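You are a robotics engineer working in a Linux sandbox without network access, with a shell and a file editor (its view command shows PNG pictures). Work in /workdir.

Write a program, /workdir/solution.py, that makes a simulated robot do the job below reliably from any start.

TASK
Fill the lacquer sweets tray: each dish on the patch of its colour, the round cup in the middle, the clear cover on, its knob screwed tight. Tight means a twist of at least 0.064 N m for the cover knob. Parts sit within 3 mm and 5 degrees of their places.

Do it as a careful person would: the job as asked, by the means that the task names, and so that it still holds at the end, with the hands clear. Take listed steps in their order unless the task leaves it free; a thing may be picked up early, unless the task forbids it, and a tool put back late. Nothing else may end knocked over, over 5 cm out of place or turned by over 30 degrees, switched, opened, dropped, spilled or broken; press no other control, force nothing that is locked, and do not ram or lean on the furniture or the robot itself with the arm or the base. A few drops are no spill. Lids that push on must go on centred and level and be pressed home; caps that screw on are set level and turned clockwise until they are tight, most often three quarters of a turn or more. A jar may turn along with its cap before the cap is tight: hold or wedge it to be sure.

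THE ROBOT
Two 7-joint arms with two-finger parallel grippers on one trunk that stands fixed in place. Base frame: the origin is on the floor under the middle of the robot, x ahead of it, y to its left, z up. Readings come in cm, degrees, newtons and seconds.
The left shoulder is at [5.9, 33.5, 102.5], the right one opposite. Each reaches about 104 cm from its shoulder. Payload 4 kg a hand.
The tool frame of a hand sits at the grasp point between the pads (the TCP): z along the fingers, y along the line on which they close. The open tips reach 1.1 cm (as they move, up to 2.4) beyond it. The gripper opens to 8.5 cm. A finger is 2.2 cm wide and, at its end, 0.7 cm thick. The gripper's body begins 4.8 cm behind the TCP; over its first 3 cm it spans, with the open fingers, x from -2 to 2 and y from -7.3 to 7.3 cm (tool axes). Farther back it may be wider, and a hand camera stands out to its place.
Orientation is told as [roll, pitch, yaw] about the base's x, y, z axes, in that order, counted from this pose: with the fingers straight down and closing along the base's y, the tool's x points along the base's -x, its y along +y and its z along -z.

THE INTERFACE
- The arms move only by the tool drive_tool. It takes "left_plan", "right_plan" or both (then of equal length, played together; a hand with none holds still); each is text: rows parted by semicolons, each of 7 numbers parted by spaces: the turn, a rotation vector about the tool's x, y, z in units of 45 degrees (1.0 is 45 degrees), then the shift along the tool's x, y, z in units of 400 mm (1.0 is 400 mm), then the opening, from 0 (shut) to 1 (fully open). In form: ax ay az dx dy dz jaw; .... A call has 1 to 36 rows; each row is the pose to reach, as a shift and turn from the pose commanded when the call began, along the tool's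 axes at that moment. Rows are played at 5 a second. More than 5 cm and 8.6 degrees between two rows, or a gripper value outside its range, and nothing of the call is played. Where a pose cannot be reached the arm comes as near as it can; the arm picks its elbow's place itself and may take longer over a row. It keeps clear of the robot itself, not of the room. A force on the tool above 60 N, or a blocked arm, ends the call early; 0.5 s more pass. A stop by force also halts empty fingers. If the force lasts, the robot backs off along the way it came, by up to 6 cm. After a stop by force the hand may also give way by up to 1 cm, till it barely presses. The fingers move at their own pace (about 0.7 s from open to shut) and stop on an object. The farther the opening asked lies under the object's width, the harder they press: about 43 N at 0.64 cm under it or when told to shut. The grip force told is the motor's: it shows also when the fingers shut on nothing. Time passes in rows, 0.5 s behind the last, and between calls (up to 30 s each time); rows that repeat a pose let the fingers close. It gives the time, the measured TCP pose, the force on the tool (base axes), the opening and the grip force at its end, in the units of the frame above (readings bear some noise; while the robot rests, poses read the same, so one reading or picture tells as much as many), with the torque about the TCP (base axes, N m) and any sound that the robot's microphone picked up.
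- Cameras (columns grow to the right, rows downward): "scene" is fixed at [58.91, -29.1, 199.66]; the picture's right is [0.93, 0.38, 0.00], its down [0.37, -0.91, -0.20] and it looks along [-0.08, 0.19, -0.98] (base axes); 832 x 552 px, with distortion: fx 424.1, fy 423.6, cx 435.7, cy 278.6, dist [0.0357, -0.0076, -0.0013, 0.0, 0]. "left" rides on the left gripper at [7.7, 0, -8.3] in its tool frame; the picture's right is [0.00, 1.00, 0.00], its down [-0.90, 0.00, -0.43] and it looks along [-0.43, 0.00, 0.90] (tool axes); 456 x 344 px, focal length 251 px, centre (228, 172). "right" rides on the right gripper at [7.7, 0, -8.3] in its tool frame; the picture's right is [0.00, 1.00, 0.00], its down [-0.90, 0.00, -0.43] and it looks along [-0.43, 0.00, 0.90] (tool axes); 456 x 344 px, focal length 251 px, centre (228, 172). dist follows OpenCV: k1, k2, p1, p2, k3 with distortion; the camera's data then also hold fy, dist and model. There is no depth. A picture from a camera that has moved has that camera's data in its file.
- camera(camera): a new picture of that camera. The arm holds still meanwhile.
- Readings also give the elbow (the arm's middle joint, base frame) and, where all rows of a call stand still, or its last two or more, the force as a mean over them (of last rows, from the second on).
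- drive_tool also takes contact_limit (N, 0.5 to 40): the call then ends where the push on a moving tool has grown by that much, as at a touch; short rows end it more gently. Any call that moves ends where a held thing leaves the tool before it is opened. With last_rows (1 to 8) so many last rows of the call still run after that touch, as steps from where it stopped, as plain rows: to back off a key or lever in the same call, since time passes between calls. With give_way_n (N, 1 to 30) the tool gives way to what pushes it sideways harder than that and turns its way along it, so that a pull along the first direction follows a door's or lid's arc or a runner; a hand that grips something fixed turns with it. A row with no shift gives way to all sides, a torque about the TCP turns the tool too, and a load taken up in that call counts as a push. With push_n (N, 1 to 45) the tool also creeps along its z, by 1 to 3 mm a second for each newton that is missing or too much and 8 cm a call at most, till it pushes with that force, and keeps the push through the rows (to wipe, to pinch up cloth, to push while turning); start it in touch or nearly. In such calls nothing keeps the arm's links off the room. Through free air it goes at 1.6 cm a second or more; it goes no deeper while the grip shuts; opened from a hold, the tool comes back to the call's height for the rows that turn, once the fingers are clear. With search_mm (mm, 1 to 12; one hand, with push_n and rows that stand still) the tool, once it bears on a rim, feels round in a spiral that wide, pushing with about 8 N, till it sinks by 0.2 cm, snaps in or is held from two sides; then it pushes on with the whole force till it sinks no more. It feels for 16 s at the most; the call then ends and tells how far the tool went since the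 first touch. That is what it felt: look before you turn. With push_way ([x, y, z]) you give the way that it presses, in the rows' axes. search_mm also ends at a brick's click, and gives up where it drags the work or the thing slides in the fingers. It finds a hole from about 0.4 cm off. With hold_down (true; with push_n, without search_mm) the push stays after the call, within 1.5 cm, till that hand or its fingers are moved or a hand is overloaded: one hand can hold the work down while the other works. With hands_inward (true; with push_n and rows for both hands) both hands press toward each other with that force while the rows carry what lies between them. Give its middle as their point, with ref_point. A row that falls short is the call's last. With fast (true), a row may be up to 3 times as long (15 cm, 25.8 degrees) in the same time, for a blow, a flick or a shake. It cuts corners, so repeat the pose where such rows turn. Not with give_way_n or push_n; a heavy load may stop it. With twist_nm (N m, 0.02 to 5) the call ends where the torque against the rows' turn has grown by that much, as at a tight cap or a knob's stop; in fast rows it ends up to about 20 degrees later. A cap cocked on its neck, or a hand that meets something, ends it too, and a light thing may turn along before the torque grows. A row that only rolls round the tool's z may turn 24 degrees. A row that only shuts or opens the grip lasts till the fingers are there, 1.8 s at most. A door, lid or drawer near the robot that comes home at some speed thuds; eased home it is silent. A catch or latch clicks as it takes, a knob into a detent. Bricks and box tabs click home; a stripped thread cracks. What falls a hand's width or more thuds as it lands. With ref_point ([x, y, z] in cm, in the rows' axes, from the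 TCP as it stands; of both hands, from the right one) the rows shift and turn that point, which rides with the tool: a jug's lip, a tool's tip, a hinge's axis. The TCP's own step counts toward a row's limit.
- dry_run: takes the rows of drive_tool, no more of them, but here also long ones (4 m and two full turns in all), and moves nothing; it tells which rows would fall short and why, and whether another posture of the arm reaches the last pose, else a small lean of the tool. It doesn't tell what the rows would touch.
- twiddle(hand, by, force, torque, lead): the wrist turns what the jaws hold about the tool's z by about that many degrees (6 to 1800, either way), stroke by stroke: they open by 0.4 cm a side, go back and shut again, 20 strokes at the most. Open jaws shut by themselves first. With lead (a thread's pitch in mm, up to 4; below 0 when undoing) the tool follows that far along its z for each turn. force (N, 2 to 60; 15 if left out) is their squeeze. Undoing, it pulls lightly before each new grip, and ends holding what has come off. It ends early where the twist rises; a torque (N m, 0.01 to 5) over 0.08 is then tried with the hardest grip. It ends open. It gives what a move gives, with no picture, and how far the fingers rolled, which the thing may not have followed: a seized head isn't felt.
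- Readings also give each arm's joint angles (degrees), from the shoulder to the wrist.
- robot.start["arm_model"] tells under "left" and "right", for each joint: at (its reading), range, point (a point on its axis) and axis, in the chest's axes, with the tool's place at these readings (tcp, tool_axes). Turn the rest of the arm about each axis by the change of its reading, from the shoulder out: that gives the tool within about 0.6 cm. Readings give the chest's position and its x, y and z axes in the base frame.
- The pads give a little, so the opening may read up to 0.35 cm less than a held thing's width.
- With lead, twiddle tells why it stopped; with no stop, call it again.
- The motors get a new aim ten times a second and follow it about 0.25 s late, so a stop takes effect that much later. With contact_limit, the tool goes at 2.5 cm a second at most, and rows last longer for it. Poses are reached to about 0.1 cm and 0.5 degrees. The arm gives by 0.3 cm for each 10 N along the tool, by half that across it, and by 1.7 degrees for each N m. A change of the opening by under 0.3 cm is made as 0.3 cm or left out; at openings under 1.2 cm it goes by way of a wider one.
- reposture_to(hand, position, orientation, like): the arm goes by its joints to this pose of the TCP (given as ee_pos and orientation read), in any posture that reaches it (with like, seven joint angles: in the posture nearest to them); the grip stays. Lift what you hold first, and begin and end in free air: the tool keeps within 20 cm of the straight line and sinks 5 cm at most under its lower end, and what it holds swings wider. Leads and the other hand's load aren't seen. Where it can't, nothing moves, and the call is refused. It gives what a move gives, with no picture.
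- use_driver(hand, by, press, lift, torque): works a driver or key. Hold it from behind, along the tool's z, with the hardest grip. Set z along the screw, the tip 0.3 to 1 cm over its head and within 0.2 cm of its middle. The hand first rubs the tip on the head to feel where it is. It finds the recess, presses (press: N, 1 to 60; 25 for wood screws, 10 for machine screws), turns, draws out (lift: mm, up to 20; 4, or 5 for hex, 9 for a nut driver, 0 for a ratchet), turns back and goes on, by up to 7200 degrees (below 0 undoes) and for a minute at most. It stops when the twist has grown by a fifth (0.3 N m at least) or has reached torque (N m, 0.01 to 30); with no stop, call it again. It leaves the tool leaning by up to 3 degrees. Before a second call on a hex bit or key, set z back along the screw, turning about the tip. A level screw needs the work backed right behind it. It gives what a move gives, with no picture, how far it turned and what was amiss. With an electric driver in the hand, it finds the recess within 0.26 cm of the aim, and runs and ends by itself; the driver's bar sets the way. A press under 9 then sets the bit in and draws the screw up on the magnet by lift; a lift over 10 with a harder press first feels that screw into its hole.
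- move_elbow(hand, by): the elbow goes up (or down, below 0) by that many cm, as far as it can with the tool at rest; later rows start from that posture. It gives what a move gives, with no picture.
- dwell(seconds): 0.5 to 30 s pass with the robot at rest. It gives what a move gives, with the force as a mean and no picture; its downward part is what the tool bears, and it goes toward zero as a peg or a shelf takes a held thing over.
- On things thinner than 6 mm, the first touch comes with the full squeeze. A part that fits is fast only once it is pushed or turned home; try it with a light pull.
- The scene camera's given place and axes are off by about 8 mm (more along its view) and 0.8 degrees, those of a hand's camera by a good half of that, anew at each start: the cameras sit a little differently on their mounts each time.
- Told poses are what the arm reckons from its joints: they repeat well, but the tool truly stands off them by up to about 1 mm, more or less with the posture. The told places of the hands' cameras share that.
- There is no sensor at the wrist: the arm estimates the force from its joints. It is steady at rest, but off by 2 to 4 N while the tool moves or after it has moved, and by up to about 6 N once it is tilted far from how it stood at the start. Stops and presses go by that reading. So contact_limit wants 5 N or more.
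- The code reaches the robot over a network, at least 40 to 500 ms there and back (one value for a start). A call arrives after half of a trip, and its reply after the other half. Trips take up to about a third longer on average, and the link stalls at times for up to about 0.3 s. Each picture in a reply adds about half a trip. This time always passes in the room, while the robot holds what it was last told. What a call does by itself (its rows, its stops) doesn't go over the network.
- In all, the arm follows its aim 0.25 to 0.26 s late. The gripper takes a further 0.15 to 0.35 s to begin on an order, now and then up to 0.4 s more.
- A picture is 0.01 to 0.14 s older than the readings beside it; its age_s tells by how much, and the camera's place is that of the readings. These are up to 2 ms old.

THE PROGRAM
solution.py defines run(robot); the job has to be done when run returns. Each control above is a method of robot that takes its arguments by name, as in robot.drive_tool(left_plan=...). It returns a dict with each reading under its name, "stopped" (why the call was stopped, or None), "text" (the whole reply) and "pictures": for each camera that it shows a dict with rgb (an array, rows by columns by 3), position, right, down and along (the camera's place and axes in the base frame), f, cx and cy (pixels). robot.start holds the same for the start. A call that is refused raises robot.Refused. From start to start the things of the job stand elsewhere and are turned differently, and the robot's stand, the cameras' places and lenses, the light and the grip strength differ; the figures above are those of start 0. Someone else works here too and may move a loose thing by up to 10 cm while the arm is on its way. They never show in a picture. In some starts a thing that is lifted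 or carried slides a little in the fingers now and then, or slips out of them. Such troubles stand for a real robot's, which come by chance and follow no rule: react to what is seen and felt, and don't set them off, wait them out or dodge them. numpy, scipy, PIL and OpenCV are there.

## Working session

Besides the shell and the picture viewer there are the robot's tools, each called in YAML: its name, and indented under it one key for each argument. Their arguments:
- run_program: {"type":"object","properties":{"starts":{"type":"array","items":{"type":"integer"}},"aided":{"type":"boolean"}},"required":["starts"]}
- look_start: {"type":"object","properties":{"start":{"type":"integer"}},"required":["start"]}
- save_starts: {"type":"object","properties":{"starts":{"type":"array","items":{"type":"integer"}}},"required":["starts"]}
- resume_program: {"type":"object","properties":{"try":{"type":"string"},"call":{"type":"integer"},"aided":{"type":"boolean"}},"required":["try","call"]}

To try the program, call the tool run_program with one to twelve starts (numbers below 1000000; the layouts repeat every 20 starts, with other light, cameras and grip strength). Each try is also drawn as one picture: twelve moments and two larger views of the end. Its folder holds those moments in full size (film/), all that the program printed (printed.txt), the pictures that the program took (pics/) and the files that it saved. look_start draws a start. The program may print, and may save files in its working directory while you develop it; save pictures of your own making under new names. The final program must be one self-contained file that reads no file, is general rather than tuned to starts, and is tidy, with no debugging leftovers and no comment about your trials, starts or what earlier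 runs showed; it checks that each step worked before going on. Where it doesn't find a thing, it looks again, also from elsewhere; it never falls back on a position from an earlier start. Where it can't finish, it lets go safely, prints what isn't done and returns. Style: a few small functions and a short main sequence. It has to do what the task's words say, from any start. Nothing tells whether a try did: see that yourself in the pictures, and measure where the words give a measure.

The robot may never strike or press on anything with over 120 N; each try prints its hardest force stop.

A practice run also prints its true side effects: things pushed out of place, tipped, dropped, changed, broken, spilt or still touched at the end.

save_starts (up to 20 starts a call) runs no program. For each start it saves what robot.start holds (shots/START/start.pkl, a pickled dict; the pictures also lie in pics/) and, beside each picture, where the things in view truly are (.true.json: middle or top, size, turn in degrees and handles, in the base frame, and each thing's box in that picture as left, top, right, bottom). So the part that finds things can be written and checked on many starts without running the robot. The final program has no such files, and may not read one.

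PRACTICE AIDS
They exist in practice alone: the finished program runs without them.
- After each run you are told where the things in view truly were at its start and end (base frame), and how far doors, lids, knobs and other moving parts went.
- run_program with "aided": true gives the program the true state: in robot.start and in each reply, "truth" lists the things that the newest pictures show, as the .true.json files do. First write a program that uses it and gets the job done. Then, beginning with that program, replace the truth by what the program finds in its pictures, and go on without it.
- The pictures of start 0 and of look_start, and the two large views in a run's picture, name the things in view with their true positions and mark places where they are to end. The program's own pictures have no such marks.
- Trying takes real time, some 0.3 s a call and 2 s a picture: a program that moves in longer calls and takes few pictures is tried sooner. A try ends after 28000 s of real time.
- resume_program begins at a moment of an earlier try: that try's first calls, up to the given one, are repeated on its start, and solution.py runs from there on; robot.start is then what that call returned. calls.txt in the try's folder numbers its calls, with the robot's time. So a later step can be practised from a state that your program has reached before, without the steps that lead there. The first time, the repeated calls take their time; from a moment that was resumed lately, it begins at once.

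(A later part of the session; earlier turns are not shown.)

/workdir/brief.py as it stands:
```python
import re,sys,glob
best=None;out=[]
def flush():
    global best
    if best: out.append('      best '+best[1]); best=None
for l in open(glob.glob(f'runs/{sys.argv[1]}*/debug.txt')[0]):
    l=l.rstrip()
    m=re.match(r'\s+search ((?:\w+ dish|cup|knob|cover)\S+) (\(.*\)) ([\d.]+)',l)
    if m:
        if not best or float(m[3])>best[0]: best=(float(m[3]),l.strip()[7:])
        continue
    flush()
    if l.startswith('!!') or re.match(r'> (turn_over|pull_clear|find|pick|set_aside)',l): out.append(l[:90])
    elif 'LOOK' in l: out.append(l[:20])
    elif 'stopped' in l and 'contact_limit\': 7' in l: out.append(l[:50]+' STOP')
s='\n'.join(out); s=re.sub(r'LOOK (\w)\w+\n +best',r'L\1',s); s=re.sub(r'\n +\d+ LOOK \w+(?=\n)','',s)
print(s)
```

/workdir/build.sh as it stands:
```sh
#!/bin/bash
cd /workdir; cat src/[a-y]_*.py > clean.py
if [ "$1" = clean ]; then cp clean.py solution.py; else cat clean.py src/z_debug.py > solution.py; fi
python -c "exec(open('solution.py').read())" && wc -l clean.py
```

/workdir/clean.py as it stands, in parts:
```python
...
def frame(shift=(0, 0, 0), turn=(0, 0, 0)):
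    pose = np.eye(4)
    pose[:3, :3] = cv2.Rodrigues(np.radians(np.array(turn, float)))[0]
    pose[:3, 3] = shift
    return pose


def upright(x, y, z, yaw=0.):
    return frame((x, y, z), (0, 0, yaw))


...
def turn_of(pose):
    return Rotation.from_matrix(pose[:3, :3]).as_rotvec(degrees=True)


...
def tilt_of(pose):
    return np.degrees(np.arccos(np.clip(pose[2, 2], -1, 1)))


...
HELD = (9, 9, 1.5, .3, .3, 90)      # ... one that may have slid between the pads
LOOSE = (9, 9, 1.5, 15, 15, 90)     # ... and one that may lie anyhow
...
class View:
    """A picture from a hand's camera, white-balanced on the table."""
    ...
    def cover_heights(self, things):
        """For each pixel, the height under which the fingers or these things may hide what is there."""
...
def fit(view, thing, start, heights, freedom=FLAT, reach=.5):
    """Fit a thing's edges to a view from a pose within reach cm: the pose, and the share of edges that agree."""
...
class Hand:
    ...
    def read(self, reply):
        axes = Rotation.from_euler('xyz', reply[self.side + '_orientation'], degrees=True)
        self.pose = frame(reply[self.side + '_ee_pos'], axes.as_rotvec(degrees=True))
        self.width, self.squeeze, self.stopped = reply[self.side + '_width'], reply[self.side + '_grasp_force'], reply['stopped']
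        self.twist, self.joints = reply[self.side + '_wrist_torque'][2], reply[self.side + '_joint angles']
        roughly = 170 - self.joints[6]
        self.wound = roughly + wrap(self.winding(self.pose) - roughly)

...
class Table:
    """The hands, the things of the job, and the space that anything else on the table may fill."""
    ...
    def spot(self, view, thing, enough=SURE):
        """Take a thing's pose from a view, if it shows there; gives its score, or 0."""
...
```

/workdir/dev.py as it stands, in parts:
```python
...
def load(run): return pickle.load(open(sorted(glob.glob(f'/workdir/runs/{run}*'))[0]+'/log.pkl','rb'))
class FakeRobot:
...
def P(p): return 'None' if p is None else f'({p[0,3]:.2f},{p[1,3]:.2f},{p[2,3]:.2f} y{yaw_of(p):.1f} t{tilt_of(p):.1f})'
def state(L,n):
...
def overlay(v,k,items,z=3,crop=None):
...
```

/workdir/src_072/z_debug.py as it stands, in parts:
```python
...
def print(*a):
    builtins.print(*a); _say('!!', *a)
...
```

```bash
cd /workdir && cat > t_134.py <<'E'
from dev import *
L=load('074_start134'); t,v0,k=state(L,204)
h=t.hands[1]; nominal=Table(FakeRobot(L['start'])).hands[1].camera
h.load,h.hold=t.knob,k['hold']
cover0=t.cover.pose
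ims=[]
for n in (234,242,247,251,255,260,265,275,282):
    pic=json.load(open(f'runs/073_start134/pics/{n}_right.json')); pic['rgb']=cv2.imread(f'runs/073_start134/pics/{n}_right.png')[...,::-1]
    e=np.eye(4); e[:3]=np.transpose([pic[q] for q in ('right','down','along','position')])
    h.pose=frame(e[:3,3],turn_of(e))@inv(nominal); h.width=3.96 if n in (234,275) else 2.96
    v=View(pic,h)
    if n in (234,275):
        t.knob.pose=upright(*h.pose[:2,3],82); print(n,'hand',P(h.pose),'knob',t.spot(v,t.knob),P(t.knob.pose),t.knob.lean); h.hold=k['hold']; continue
    t.knob.pose=h.pose@h.hold
    fits=[fit(v,t.knob,t.knob.pose,v.cover_heights([]),fr,r) for fr in (HELD,LOOSE) for r in (.15,.5,1.2)]
    pose,score=max(fits,key=lambda r:r[1]-.04*tilt_of(inv(t.knob.pose)@r[0]))
    if score>.5: t.knob.pose,h.hold=pose,inv(h.pose)@pose
    s=t.spot(v,t.cover,.45) if n!=265 else 0
    print(n,'hand',P(h.pose),'hold',P(h.hold),round(score,2),'knob',P(t.knob.pose),'cover',P(t.cover.pose),round(s,2))
    if n in (242,247,282): ims.append(overlay(v,dict(pic=pic),[(t.knob,t.knob.pose,v.cover_heights([]))],5,(180,140,285,260)))
cv2.imwrite('v/s.png',np.hstack(ims))
E
python t_134.py
```

```text
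234 hand (38.06,-18.42,88.84 y-44.7 t0.0) knob 0.9552238805970149 (38.05,-18.31,82.00 y0.0 t0.0) 0
242 hand (45.86,-37.52,93.97 y-30.8 t0.2) hold (-2.12,0.11,-2.74 y90.0 t3.4) 0.54 knob (44.09,-36.35,91.23 y59.2 t3.5) cover (45.94,-37.47,82.00 y0.0 t0.0) 0.96
247 hand (46.03,-37.45,94.04 y-30.3 t0.5) hold (-2.12,0.11,-2.74 y90.0 t3.4) 0.45 knob (44.24,-36.26,91.32 y59.7 t3.1) cover (45.96,-37.46,82.00 y0.0 t0.0) 0.97
251 hand (45.98,-37.44,94.04 y-30.3 t0.5) hold (-2.12,0.11,-2.74 y90.0 t3.4) 0.46 knob (44.19,-36.25,91.32 y59.7 t3.1) cover (45.95,-37.46,82.00 y0.0 t0.0) 0.96
255 hand (46.01,-37.40,94.04 y-30.3 t0.1) hold (-2.12,0.11,-2.74 y90.0 t3.4) 0.42 knob (44.24,-36.24,91.30 y59.7 t3.5) cover (45.94,-37.47,82.00 y0.0 t0.0) 0.96
260 hand (45.98,-37.39,94.03 y-30.3 t0.1) hold (-2.12,0.11,-2.74 y90.0 t3.4) 0.45 knob (44.21,-36.23,91.29 y59.7 t3.5) cover (45.95,-37.47,82.00 y0.0 t0.0) 0.96
265 hand (41.99,-22.97,89.26 y-8.3 t0.0) hold (-0.48,-0.06,-4.92 y90.0 t3.4) 0.83 knob (41.50,-22.96,84.34 y81.7 t3.4) cover (45.95,-37.47,82.00 y0.0 t0.0) 0
275 hand (42.06,-23.11,88.90 y-68.7 t0.2) knob 0.9701492537313433 (42.04,-23.09,82.00 y0.0 t0.0) 0
282 hand (45.90,-37.43,93.98 y-30.4 t0.3) hold (-0.00,0.02,-3.20 y90.0 t0.1) 0.81 knob (45.92,-37.42,90.78 y59.6 t0.3) cover (45.93,-37.45,82.00 y0.0 t0.0) 0.95
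```

View /workdir/v/s.png

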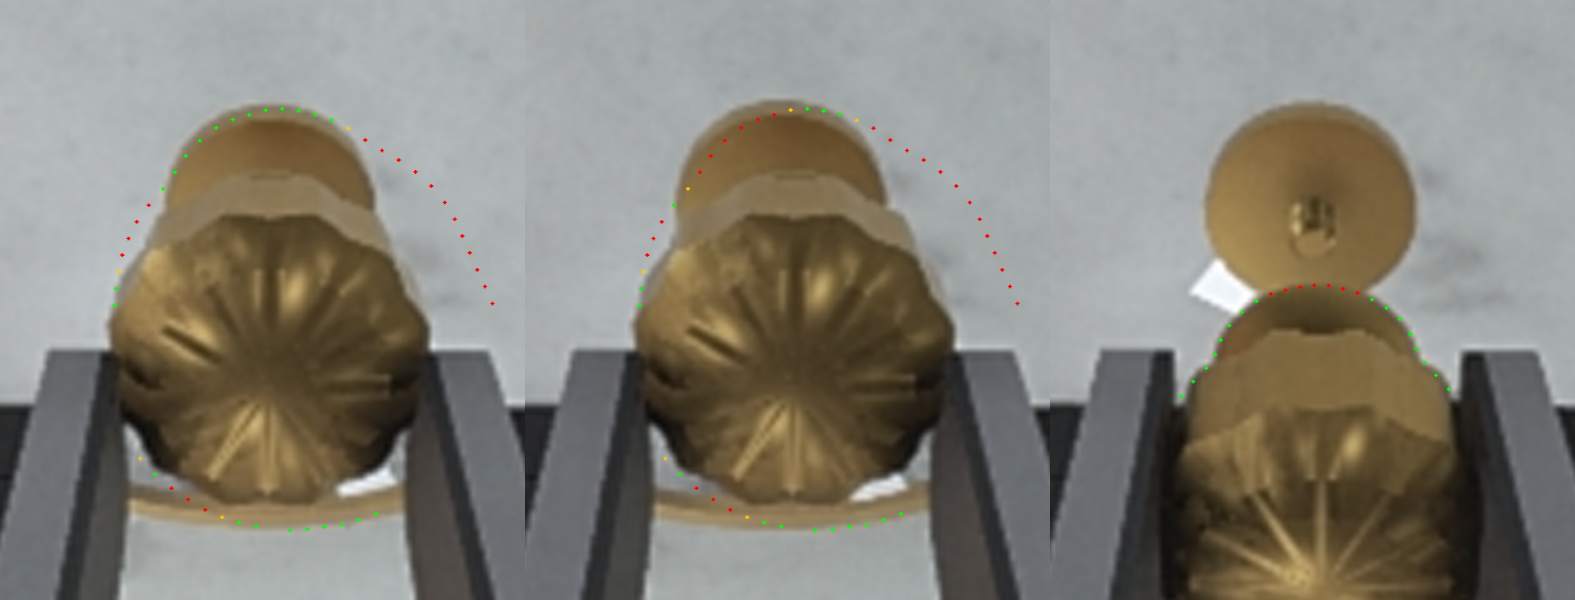

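```bash
cd /workdir && ./build.sh && cat stress.py >> solution.py
```

```text
1207 clean.py
```

run_program:
  starts: [425,426,427,428,429,430,431,432]
  aided: true

```text
start 425: the program ran to its end; ended at 955 s after 487 calls; force stops 0; side effects: none; picture: runs/075_start425/film.png
truly, at the start (base frame, cm): lacquer sweets tray middle [57.9, 1.5, 83.0], turned -88.0 degrees; red sweets dish middle [62.3, 19.5, 83.5], turned 46.0 degrees; yellow sweets dish middle [53.4, 38.5, 83.5], turned 50.0 degrees; green sweets dish middle [69.6, -18.5, 83.5], turned -94.0 degrees; pink sweets dish middle [49.9, 18.3, 83.5], turned -5.0 degrees; blue sweets dish middle [72.0, 29.8, 83.5], turned 90.0 degrees; purple sweets dish middle [58.7, -16.4, 83.5], turned 159.0 degrees; round sweets cup middle [60.4, -25.7, 84.2], turned -73.0 degrees; clear tray cover middle [55.5, -42.8, 85.0], turned -159.0 degrees; cover knob middle [52.9, -25.4, 83.5], turned 178.0 degrees; pestle middle [78.0, 15.0, 90.0], turned -90.0 degrees; sponge middle [80.0, -38.0, 83.6]; perilla bunch middle [82.2, -23.5, 83.6], turned -90.0 degrees; mint bunch middle [82.2, -17.0, 83.6], turned -90.0 degrees; lime middle [78.0, -47.0, 84.0], turned -80.0 degrees
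truly, at the end (base frame, cm): lacquer sweets tray middle [58.4, 1.7, 83.0], turned -88.0 degrees; red sweets dish middle [64.1, 2.0, 84.3], turned -88.0 degrees; yellow sweets dish middle [61.1, 6.7, 84.3], turned -28.0 degrees; green sweets dish middle [55.4, 6.5, 84.3], turned 32.0 degrees; pink sweets dish middle [52.8, 1.5, 84.3], turned 92.0 degrees; blue sweets dish middle [55.8, -3.4, 84.3], turned 152.0 degrees; purple sweets dish middle [61.4, -3.2, 84.3], turned -148.0 degrees; round sweets cup middle [58.4, 1.7, 85.0], turned -48.0 degrees; clear tray cover middle [58.6, 1.7, 85.8], turned -131.0 degrees; cover knob middle [58.6, 1.7, 89.6], turned -172.0 degrees
truly, parts that move: citrus press ram slides from 0 (shut) to 70 (open) mm: 0 at the start, 0 to 0 on the way, 0 at the end
Trouble: the green dish slipped out of the fingers
Trouble: the green dish slipped out of the fingers
Trouble: the green dish slipped out of the fingers
Trouble: the purple dish slipped out of the fingers
Trouble: the purple dish slipped out of the fingers
Trouble: the purple dish slipped out of the fingers
Trouble: the fingers did not get round the purple dish
Trouble: the red dish slipped out of the fingers
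Trouble: the blue dish slipped out of the fingers
Trouble: the blue dish slipped out of the fingers
Trouble: the cover slipped out of the fingers
Done: the tray is filled and covered, and the knob bore a twist of 0.49 N m.

start 426: the program ran to its end; ended at 869 s after 353 calls; force stops 0; side effects: none; picture: runs/075_start426/film.png
truly, at the start (base frame, cm): lacquer sweets tray middle [62.9, 13.1, 83.0], turned 88.0 degrees; red sweets dish middle [66.6, 32.5, 83.5], turned -22.0 degrees; yellow sweets dish middle [51.7, 41.1, 83.5], turned -50.0 degrees; green sweets dish middle [68.6, -3.2, 83.5], turned 5.0 degrees; pink sweets dish middle [52.5, 30.3, 83.5], turned 168.0 degrees; blue sweets dish middle [63.6, 45.4, 83.5], turned 71.0 degrees; purple sweets dish middle [51.7, -4.9, 83.5], turned 45.0 degrees; round sweets cup middle [65.5, -15.5, 84.2], turned -90.0 degrees; clear tray cover middle [58.4, -32.3, 85.0], turned -23.0 degrees; cover knob middle [60.5, -8.8, 83.5], turned 68.0 degrees; mint bunch middle [82.2, -7.0, 83.6], turned -90.0 degrees
truly, at the end (base frame, cm): lacquer sweets tray middle [62.9, 13.1, 83.0], turned 88.0 degrees; red sweets dish middle [57.3, 13.2, 84.3], turned 88.0 degrees; yellow sweets dish middle [60.0, 8.2, 84.3], turned 149.0 degrees; green sweets dish middle [65.6, 8.1, 84.3], turned -152.0 degrees; pink sweets dish middle [68.7, 12.9, 84.3], turned -92.0 degrees; blue sweets dish middle [83.3, 29.3, 84.9], turned -74.0 degrees; purple sweets dish middle [60.3, 18.2, 84.3], turned 28.0 degrees; round sweets cup middle [65.5, -15.5, 84.2], turned -90.0 degrees; clear tray cover middle [58.4, -32.3, 85.0], turned -23.0 degrees; cover knob middle [60.5, -8.8, 83.5], turned 68.0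 degrees
truly, parts that move: citrus press ram slides from 0 (shut) to 70 (open) mm: 0 at the start, 0 to 0 on the way, 0 at the end
Trouble: the purple dish slipped out of the fingers
Trouble: the green dish slipped out of the fingers
Trouble: the red dish slipped out of the fingers
Trouble: the yellow dish slipped out of the fingers
Trouble: the blue dish slipped out of the fingers
Trouble: the fingers did not get round the blue dish
Trouble: the fingers did not get round the blue dish
Trouble: the fingers did not get round the blue dish
Trouble: the fingers did not get round the blue dish
Trouble: the fingers did not get round the blue dish
Trouble: the fingers did not get round the blue dish
Trouble: the fingers did not get round the blue dish
Trouble: the fingers did not get round the blue dish
Not done, gave up on the blue dish. Not in place: blue dish, cup, cover. The knob is not known to be tight.

start 427: the program ran to its end; ended at 864 s after 398 calls; force stops 0; side effects: none; picture: runs/075_start427/film.png
truly, at the start (base frame, cm): lacquer sweets tray middle [55.9, 4.1, 83.0], turned -1.0 degrees; red sweets dish middle [61.7, 25.7, 83.5], turned -75.0 degrees; yellow sweets dish middle [51.4, 36.0, 83.5], turned -79.0 degrees; green sweets dish middle [68.5, -12.2, 83.5], turned 94.0 degrees; pink sweets dish middle [51.0, 22.2, 83.5], turned -42.0 degrees; blue sweets dish middle [62.5, 39.0, 83.5], turned -152.0 degrees; purple sweets dish middle [54.3, -14.2, 83.5], turned 137.0 degrees; round sweets cup middle [65.6, -21.9, 84.2], turned -177.0 degrees; clear tray cover middle [61.2, -40.9, 85.0], turned -85.0 degrees; cover knob middle [57.3, -25.8, 83.5], turned -164.0 degrees; pestle middle [78.0, 15.0, 90.0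], turned -90.0 degrees; juice glass middle [80.0, 37.0, 86.0], turned -82.0 degrees; stone mortar middle [83.0, 3.0, 86.3], turned -90.0 degrees; tea cup middle [78.0, 45.0, 84.1], turned -86.0 degrees
truly, at the end (base frame, cm): lacquer sweets tray middle [64.0, 6.9, 83.0], turned -2.0 degrees; red sweets dish middle [64.2, 12.6, 84.3], turned -2.0 degrees; yellow sweets dish middle [59.1, 9.8, 84.3], turned 58.0 degrees; green sweets dish middle [59.0, 4.2, 84.3], turned 118.0 degrees; pink sweets dish middle [63.9, 1.2, 84.3], turned 178.0 degrees; blue sweets dish middle [68.8, 3.8, 84.3], turned -122.0 degrees; purple sweets dish middle [69.0, 9.6, 84.3], turned -62.0 degrees; round sweets cup middle [64.0, 6.8, 85.0], turned -160.0 degrees; clear tray cover middle [64.1, 6.9, 85.8], turned -44.0 degrees; cover knob middle [64.1, 6.9, 89.6], turned -97.0 degrees
Trouble: the pink dish slipped out of the fingers
Trouble: the yellow dish slipped out of the fingers
Trouble: the cup slipped out of the fingers
Trouble: the cover slipped out of the fingers
Done: the tray is filled and covered, and the knob bore a twist of 0.35 N m.

start 428: the program ran to its end; ended at 931 s after 466 calls; force stops 0; side effects: none; picture: runs/075_start428/film.png
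truly, at the start (base frame, cm): lacquer sweets tray middle [44.0, 2.2, 83.0], turned -86.0 degrees; red sweets dish middle [53.9, 21.2, 83.5], turned 135.0 degrees; yellow sweets dish middle [38.0, 43.0, 83.5], turned 108.0 degrees; green sweets dish middle [54.1, -14.8, 83.5], turned -18.0 degrees; pink sweets dish middle [37.6, 19.5, 83.5], turned 49.0 degrees; blue sweets dish middle [52.4, 38.2, 83.5], turned 140.0 degrees; purple sweets dish middle [41.2, -17.4, 83.5], turned 21.0 degrees; round sweets cup middle [52.0, -25.6, 84.2], turned 54.0 degrees; clear tray cover middle [45.9, -42.6, 85.0], turned 82.0 degrees; cover knob middle [41.0, -25.2, 83.5], turned -100.0 degrees; pestle middle [63.0, 15.0, 90.0], turned -90.0 degrees; juice glass middle [65.0, 37.0, 86.0], turned -82.0 degrees; tea cup middle [63.0, 45.0, 84.1], turned -86.0 degrees; tea cup middle [63.0, 52.0, 84.1], turned -98.0 degrees; citrus press ram middle [85.2, 23.0, 107.3], slid to 0.0 (shut 0.0, open 7.0); stone mortar middle [68.0, 3.0, 86.3], turned -90.0 degrees
truly, at the end (base frame, cm): lacquer sweets tray middle [44.0, 2.0, 83.0], turned -86.0 degrees; red sweets dish middle [49.6, 2.3, 84.3], turned -85.0 degrees; yellow sweets dish middle [46.6, 7.1, 84.3], turned -26.0 degrees; green sweets dish middle [40.9, 6.8, 84.3], turned 34.0 degrees; pink sweets dish middle [38.4, 1.7, 84.3], turned 94.0 degrees; blue sweets dish middle [41.5, -3.1, 84.3], turned 154.0 degrees; purple sweets dish middle [47.2, -2.7, 84.3], turned -146.0 degrees; round sweets cup middle [44.0, 2.2, 85.0], turned 87.0 degrees; clear tray cover middle [44.1, 1.9, 85.8], turned 120.0 degrees; cover knob middle [44.1, 1.9, 89.6], turned -165.0 degrees; lime middle [63.0, -47.0, 84.0], turned -80.0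 degrees; tea cup middle [63.0, 45.0, 84.1], turned -86.0 degrees; tea cup middle [63.0, 52.0, 84.1], turned -98.0 degrees; juice glass middle [65.0, 37.0, 86.0], turned -82.0 degrees; sponge middle [65.0, -38.0, 83.6]; kumquat middle [71.0, -47.0, 83.4], turned -93.0 degrees
truly, parts that move: citrus press ram slides from 0 (shut) to 70 (open) mm: 0 at the start, 0 to 0 on the way, 0 at the end
Trouble: the purple dish slipped out of the fingers
Trouble: the green dish slipped out of the fingers
Trouble: the blue dish slipped out of the fingers
Trouble: the yellow dish slipped out of the fingers
Trouble: the knob slipped out of the fingers
Trouble: the cover slipped out of the fingers
Done: the tray is filled and covered, and the knob bore a twist of 0.38 N m.

start 429: the program ran to its end; ended at 1444 s after 585 calls; force stops 0; side effects: none; picture: runs/075_start429/film.png
truly, at the start (base frame, cm): lacquer sweets tray middle [48.3, -2.3, 83.0], turned -85.0 degrees; red sweets dish middle [53.6, 19.0, 83.5], turned -104.0 degrees; yellow sweets dish middle [35.7, 30.6, 83.5], turned 123.0 degrees; green sweets dish middle [50.3, -19.6, 83.5], turned -70.0 degrees; pink sweets dish middle [37.3, 18.0, 83.5], turned -52.0 degrees; blue sweets dish middle [47.3, 31.4, 83.5], turned -62.0 degrees; purple sweets dish middle [40.0, -28.1, 83.5], turned -91.0 degrees; round sweets cup middle [50.7, -29.2, 84.2], turned -5.0 degrees; clear tray cover middle [46.3, -47.9, 85.0], turned 162.0 degrees; cover knob middle [32.8, -23.5, 83.5], turned -150.0 degrees; pestle middle [63.0, 10.0, 90.0], turned -90.0 degrees; stone mortar middle [68.0, -2.0, 86.3], turned -90.0 degrees; mint bunch middle [67.2, -22.0, 83.6], turned -90.0 degrees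; juice glass middle [65.0, 32.0, 86.0], turned -82.0 degrees; perilla bunch middle [67.2, -28.5, 83.6], turned -90.0 degrees; citrus press ram middle [85.2, 18.0, 107.3], slid to 0.0 (shut 0.0, open 7.0)
truly, at the end (base frame, cm): lacquer sweets tray middle [48.4, -2.2, 83.0], turned -85.0 degrees; red sweets dish middle [54.1, -1.7, 84.3], turned -85.0 degrees; yellow sweets dish middle [50.8, 3.0, 84.3], turned -25.0 degrees; green sweets dish middle [45.2, 2.4, 84.3], turned 34.0 degrees; pink sweets dish middle [42.7, -2.7, 84.3], turned 95.0 degrees; blue sweets dish middle [46.0, -7.4, 84.3], turned 155.0 degrees; purple sweets dish middle [51.7, -6.8, 84.3], turned -145.0 degrees; round sweets cup middle [48.4, -2.1, 85.0], turned 51.0 degrees; clear tray cover middle [48.4, -2.1, 85.8], turned -164.0 degrees; cover knob middle [48.4, -2.1, 89.6], turned -85.0 degrees; tea cup middle [63.0, 47.0, 84.1], turned -98.0 degrees; tea cup middle [63.0, 40.0, 84.1], turned -86.0 degrees; lime middle [63.0, -52.0, 84.0], turned -80.0 degrees; sponge middle [65.0, -43.0, 83.6]; juice glass middle [65.4, 32.2, 86.0], turned -85.0 degrees; measuring cup middle [65.0, 57.0, 85.9], turned -101.0 degrees
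truly, parts that move: citrus press ram slides from 0 (shut) to 70 (open) mm: 0 at the start, 0 to 0 on the way, 0 at the end
Trouble: the purple dish slipped out of the fingers
Trouble: the green dish slipped out of the fingers
Trouble: the pink dish slipped out of the fingers
Trouble: the red dish slipped out of the fingers
Trouble: the fingers missed the red dish
Trouble: the fingers missed the red dish
Trouble: the red dish slipped out of the fingers
Trouble: the fingers missed the red dish
Trouble: the blue dish slipped out of the fingers
Trouble: the cup slipped out of the fingers
Trouble: the knob slipped out of the fingers
Done: the tray is filled and covered, and the knob bore a twist of 0.43 N m.

start 430: the program ran to its end; ended at 1018 s after 447 calls; force stops 0; side effects: none; picture: runs/075_start430/film.png
truly, at the start (base frame, cm): lacquer sweets tray middle [44.6, 13.6, 83.0], turned -87.0 degrees; red sweets dish middle [52.5, 31.2, 83.5], turned -4.0 degrees; yellow sweets dish middle [38.3, 49.0, 83.5], turned 70.0 degrees; green sweets dish middle [54.4, -2.4, 83.5], turned 177.0 degrees; pink sweets dish middle [41.3, 31.8, 83.5], turned 152.0 degrees; blue sweets dish middle [51.9, 46.5, 83.5], turned 92.0 degrees; purple sweets dish middle [36.3, -2.4, 83.5], turned 176.0 degrees; round sweets cup middle [48.2, -13.5, 84.2], turned -106.0 degrees; clear tray cover middle [45.5, -31.5, 85.0], turned -10.0 degrees; cover knob middle [35.1, -14.1, 83.5], turned 145.0 degrees; juice glass middle [65.0, 47.0, 86.0], turned -82.0 degrees; pestle middle [63.0, 25.0, 90.0], turned -90.0 degrees; tea cup middle [63.0, 55.0, 84.1], turned -86.0 degrees; mint bunch middle [67.3, -7.0, 83.6], turned -90.0 degrees; perilla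 bunch middle [67.3, -13.5, 83.6], turned -90.0 degrees; tea cup middle [63.0, 62.0, 84.1], turned -98.0 degrees
truly, at the end (base frame, cm): lacquer sweets tray middle [45.7, 8.6, 83.0], turned -86.0 degrees; red sweets dish middle [51.4, 9.1, 84.3], turned -86.0 degrees; yellow sweets dish middle [48.1, 13.8, 84.3], turned -25.0 degrees; green sweets dish middle [42.5, 13.3, 84.3], turned 34.0 degrees; pink sweets dish middle [40.1, 8.2, 84.3], turned 94.0 degrees; blue sweets dish middle [43.3, 3.4, 84.3], turned 154.0 degrees; purple sweets dish middle [48.9, 3.9, 84.3], turned -145.0 degrees; round sweets cup middle [45.7, 8.6, 85.0], turned -94.0 degrees; clear tray cover middle [45.8, 8.6, 85.8], turned 13.0 degrees; cover knob middle [45.8, 8.6, 89.6], turned 144.0 degrees; juice glass middle [65.0, 47.0, 86.0], turned -82.0 degrees; lime middle [63.0, -37.0, 84.0], turned -80.0 degrees; tea cup middle [63.0, 55.0, 84.1], turned -86.0 degrees; pestle middle [63.0, 25.0, 90.0], turned -90.0 degrees; tea cup middle [63.0, 62.0, 84.1], turned -98.0 degrees; sponge middle [65.0, -28.0, 83.6]
Trouble: the green dish slipped out of the fingers
Trouble: the purple dish slipped out of the fingers
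Trouble: the red dish slipped out of the fingers
Trouble: the pink dish slipped out of the fingers
Trouble: the yellow dish slipped out of the fingers
Trouble: the knob slipped out of the fingers
Done: the tray is filled and covered, and the knob bore a twist of 0.47 N m.

start 431: the program ran to its end; ended at 965 s after 446 calls; force stops 0; side effects: none; picture: runs/075_start431/film.png
truly, at the start (base frame, cm): lacquer sweets tray middle [57.4, -1.5, 83.0], turned -94.0 degrees; red sweets dish middle [58.3, 15.3, 83.5], turned -100.0 degrees; yellow sweets dish middle [47.5, 30.9, 83.5], turned -138.0 degrees; green sweets dish middle [58.4, -19.3, 83.5], turned -18.0 degrees; pink sweets dish middle [46.0, 13.8, 83.5], turned -10.0 degrees; blue sweets dish middle [68.7, 21.7, 83.5], turned -54.0 degrees; purple sweets dish middle [45.9, -19.2, 83.5], turned -98.0 degrees; round sweets cup middle [63.2, -30.4, 84.2], turned -91.0 degrees; clear tray cover middle [54.9, -49.0, 85.0], turned -37.0 degrees; cover knob middle [55.0, -29.7, 83.5], turned -147.0 degrees; pestle middle [73.0, 10.0, 90.0], turned -90.0 degrees
truly, at the end (base frame, cm): lacquer sweets tray middle [57.5, -1.4, 83.0], turned -94.0 degrees; red sweets dish middle [63.1, -1.7, 84.3], turned -94.0 degrees; yellow sweets dish middle [60.7, 3.4, 84.3], turned -34.0 degrees; green sweets dish middle [55.0, 3.8, 84.3], turned 26.0 degrees; pink sweets dish middle [51.8, -0.9, 84.3], turned 86.0 degrees; blue sweets dish middle [54.4, -6.1, 84.3], turned 146.0 degrees; purple sweets dish middle [60.1, -6.4, 84.3], turned -154.0 degrees; round sweets cup middle [57.5, -1.4, 85.0], turned -70.0 degrees; clear tray cover middle [57.6, -1.3, 85.8], turned 4.0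 degrees; cover knob middle [57.6, -1.3, 89.6], turned -143.0 degrees; tea cup middle [73.0, 47.0, 84.1], turned -98.0 degrees; tea cup middle [73.0, 40.0, 84.1], turned -86.0 degrees; lime middle [73.0, -52.0, 84.0], turned -80.0 degrees; sponge middle [75.0, -43.0, 83.6]; juice glass middle [75.0, 32.0, 86.0], turned -82.0 degrees; measuring cup middle [75.0, 57.0, 85.9], turned -101.0 degrees
truly, parts that move: citrus press ram slides from 0 (shut) to 70 (open) mm: 0 at the start, 0 to 0 on the way, 0 at the end
Trouble: the purple dish slipped out of the fingers
Trouble: the pink dish slipped out of the fingers
Trouble: the blue dish slipped out of the fingers
Trouble: the yellow dish slipped out of the fingers
Trouble: the cup slipped out of the fingers
Trouble: the knob slipped out of the fingers
Trouble: the cover slipped out of the fingers
Done: the tray is filled and covered, and the knob bore a twist of 0.31 N m.

start 432: the program ran to its end; ended at 844 s after 430 calls; force stops 0; side effects: none; picture: runs/075_start432/film.png
truly, at the start (base frame, cm): lacquer sweets tray middle [45.8, 3.0, 83.0], turned -89.0 degrees; red sweets dish middle [49.8, 21.8, 83.5], turned 134.0 degrees; yellow sweets dish middle [48.7, 43.1, 83.5], turned -21.0 degrees; green sweets dish middle [45.4, -16.0, 83.5], turned -120.0 degrees; pink sweets dish middle [36.8, 21.1, 83.5], turned 0.0 degrees; blue sweets dish middle [43.2, 32.5, 83.5], turned 1.0 degrees; purple sweets dish middle [34.4, -14.6, 83.5], turned -58.0 degrees; round sweets cup middle [50.5, -25.5, 84.2], turned -90.0 degrees; clear tray cover middle [44.7, -42.3, 85.0], turned 73.0 degrees; cover knob middle [34.2, -23.9, 83.5], turned 90.0 degrees; pestle middle [63.0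, 15.0, 90.0], turned -90.0 degrees; juice glass middle [65.0, 37.0, 86.0], turned -82.0 degrees; tea cup middle [63.0, 45.0, 84.1], turned -86.0 degrees; mint bunch middle [67.3, -17.0, 83.6], turned -90.0 degrees; stone mortar middle [68.0, 3.0, 86.3], turned -90.0 degrees; perilla bunch middle [67.3, -23.5, 83.6], turned -90.0 degrees
truly, at the end (base frame, cm): lacquer sweets tray middle [45.8, 3.0, 83.0], turned -89.0 degrees; red sweets dish middle [51.5, 3.1, 84.3], turned -89.0 degrees; yellow sweets dish middle [48.6, 8.0, 84.3], turned -30.0 degrees; green sweets dish middle [42.9, 7.9, 84.3], turned 32.0 degrees; pink sweets dish middle [40.1, 2.9, 84.3], turned 91.0 degrees; blue sweets dish middle [43.1, -1.9, 84.3], turned 151.0 degrees; purple sweets dish middle [48.8, -1.9, 84.3], turned -149.0 degrees; round sweets cup middle [45.8, 3.3, 85.0], turned -54.0 degrees; clear tray cover middle [46.0, 3.0, 85.8], turned 122.0 degrees; cover knob middle [46.0, 3.0, 89.6], turned 108.0 degrees; tea cup middle [63.0, 45.0, 84.1], turned -86.0 degrees; lime middle [63.0, -47.0, 84.0], turned -80.0 degrees; tea cup middle [63.0, 52.0, 84.1], turned -98.0 degrees; juice glass middle [65.0, 37.0, 86.0], turned -82.0 degrees; sponge middle [65.0, -38.0, 83.6]; measuring cup middle [65.0, 62.0, 85.9], turned -101.0 degrees
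Trouble: the green dish slipped out of the fingers
Trouble: the pink dish slipped out of the fingers
Trouble: the blue dish slipped out of the fingers
Trouble: the yellow dish slipped out of the fingers
Trouble: the cup slipped out of the fingers
Trouble: the knob slipped out of the fingers
Trouble: the cover slipped out of the fingers
Done: the tray is filled and covered, and the knob bore a twist of 0.41 N m.
```

```bash
cd /workdir && ./build.sh clean && cmp solution.py clean_073.py && grep -c STAGED runs/075_*/debug.txt
```

```text
1207 clean.py
runs/075_start425/debug.txt:4
runs/075_start426/debug.txt:5
runs/075_start427/debug.txt:4
runs/075_start428/debug.txt:6
runs/075_start429/debug.txt:7
runs/075_start430/debug.txt:6
runs/075_start431/debug.txt:7
runs/075_start432/debug.txt:7
```

```bash
cd /workdir && python brief.py 075_start426 | sed -n '/DROP blue/,$p' | head -8 | cut -c1-100; for s in 432 428; do echo $s; grep "seated? cup" runs/075_start$s/debug.txt | cut -c1-70; done; sed -n '/> bring  cup/,/> start_knob/p' runs/075_start432/debug.txt | grep -v "cup90\|cup-90\|cup180\|seated? .* dish" | sed 's/ j \[[^]]*\]//' | cut -c1-130 | tail -32
python - <<'E'
import glob,re,numpy as np
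first,last=[],[]
for f in sorted(glob.glob('/workdir/runs/0[4-7]*/debug.txt')):
    v=[(np.hypot(float(a),float(b)),float(s)) for a,b,s in re.findall(r'seated\? cup \((\S+?),(\S+?),\S+ y\S+ t\S+\) (\S+)',open(f).read())]
    v=[d for d,s in v if s>.7]
    if len(v)>2: first.append(v[0]); last.append(v[-1]); 
    if len(v)>2 and max(v)>.17: print(f.split('/')[-2],np.round(v,2))
print(len(first),np.percentile(first,[50,90,97,100]).round(2),np.percentile(last,[50,90,97,100]).round(2))
E
```

```text
!! STAGED DROP blue dish 3
!! Trouble: the blue dish slipped out of the fingers
> find  blue dish
  236 Ll blue dish90 (83.26,29.34,82.00 y-72.5 t0.0) 0.75
> pick  left blue dish
!! Trouble: the fingers did not get round the blue dish
> find  blue dish
  240 Ll blue dish90 (83.26,29.18,82.00 y-74.2 t0.0) 0.60
432
     seated? cup (0.02,0.03,0.00 y0.0 t0.0) 1.00
     seated? cup (0.01,0.02,0.00 y-0.0 t0.0) 1.00
     seated? cup (0.02,0.01,0.00 y0.0 t0.0) 1.00
     seated? cup (-0.03,0.23,0.00 y-0.0 t0.0) 1.00
     seated? cup (-0.01,0.29,0.00 y0.0 t0.0) 0.83
     seated? cup (-0.03,0.29,0.00 y-0.0 t0.0) 0.89
     seated? cup (0.03,0.23,0.00 y-0.0 t0.0) 0.85
     seated? cup (-0.01,0.25,0.00 y0.0 t0.0) 0.83
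428
     seated? cup (-0.03,0.04,0.00 y0.0 t0.0) 1.00
     seated? cup (-0.02,0.05,0.00 y-0.0 t0.0) 1.00
     seated? cup (-0.01,0.03,0.00 y0.0 t0.0) 1.00
     seated? cup (-0.05,0.18,0.00 y-0.0 t0.0) 1.00
     seated? cup (-0.05,0.19,0.00 y0.0 t0.0) 0.91
     seated? cup (-0.05,0.17,0.00 y-0.0 t0.0) 0.91
  240 t454.0 r n16 (45.75,3.11,92.20 y-55.7 t0.3) w98 jaw 5.8 23.0 F[1.8, -0.5, -0.2] Tz 0.14   
  241 LOOK right
     hold (0.03,-0.04,-5.11 y90.4 t0.1) -> (0.03,-0.00,-5.16 y90.4 t0.1) [ 0.01 -0.01  0.  ]
     search tray0 (45.76,2.97,82.00 y0.8 t0.0) 0.98
> lower right 
  242 t455.0 r n1 (45.80,3.02,92.30 y-55.7 t0.1) w98 jaw 5.8 23.0 F[1.8, -1.2, 0.5] Tz 0.16   
  243 t457.4 r n9 (45.70,3.00,89.54 y-55.7 t0.2) w98 jaw 5.8 23.3 F[1.0, -0.6, 1.3] Tz 0.22 {'contact_limit': 6}  
   < lower 1.5751927307307056
  244 LOOK right
     hold (0.03,-0.00,-5.16 y90.4 t0.1) -> (0.03,-0.00,-5.16 y90.4 t0.1) [-0.   -0.01 -0.  ]
     search tray0 (45.80,2.97,82.00 y0.9 t0.0) 0.96
> lower right 
  245 t458.5 r n1 (45.81,3.00,89.57 y-55.7 t0.2) w98 jaw 5.8 22.9 F[0.9, -0.1, 1.5] Tz 0.24   
  246 t462.8 r n18 (45.79,3.03,87.89 y-55.7 t0.1) w98 jaw 5.8 23.4 F[1.3, -1.0, 2.5] Tz 0.11 {'contact_limit': 6} stopped in row 1
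   < lower -0.07465498664082304
   < set_on 0.07465498664082304
> let_go right
  247 t464.0 r n1 (45.80,3.04,87.90 y-55.7 t0.1) w98 jaw 6.85 0.1 F[1.5, -0.8, 2.4] Tz 0.11   
  248 t465.2 r n3 (45.78,2.97,92.94 y-55.7 t0.1) w98 jaw 6.85 0.1 F[1.9, -1.1, -0.1] Tz 0.03   
> review  cup
  249 t467.0 r n6 (45.77,2.98,99.00 y-55.7 t0.1) w98 jaw 6.85 0.0 F[1.0, -0.3, 0.0] Tz 0.04   
  250 LOOK right
     search tray0 (45.78,2.97,82.00 y0.9 t0.0) 0.97
     seated? cup (0.02,0.03,0.00 y0.0 t0.0) 1.00
   < review True cup(0.02,0.03,0.00 y0.0 t0.0)
> review  green dish purple dish pink dish red dish blue dish yellow dish cup
  251 t468.6 r n4 (45.76,2.97,98.98 y-55.7 t0.1) w98 jaw 6.85 0.1 F[0.9, -0.2, 0.0] Tz 0.04   
  252 LOOK right
     search tray0 (45.77,2.96,82.00 y0.9 t0.0) 0.97
     seated? cup (0.01,0.02,0.00 y-0.0 t0.0) 1.00
   < review True gre(-0.02,0.03,0.00 y1.3 t0.0) pur(-0.07,0.06,0.00 y-0.4 t0.0) pin(0.06,0.06,0.00 y0.8 t0.0) red(-0.04,-0.06,0.00
> start_knob  knob
055_start235 [0.16 0.15 0.16 0.14 0.14 0.18 0.15]
069_start408 [0.16 0.15 0.17 0.19 0.2  0.14]
075_start428 [0.05 0.05 0.03 0.19 0.2  0.18]
075_start432 [0.04 0.02 0.02 0.23 0.29 0.29 0.23 0.25]
90 [0.04 0.08 0.11 0.16] [0.05 0.1  0.15 0.25]
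```

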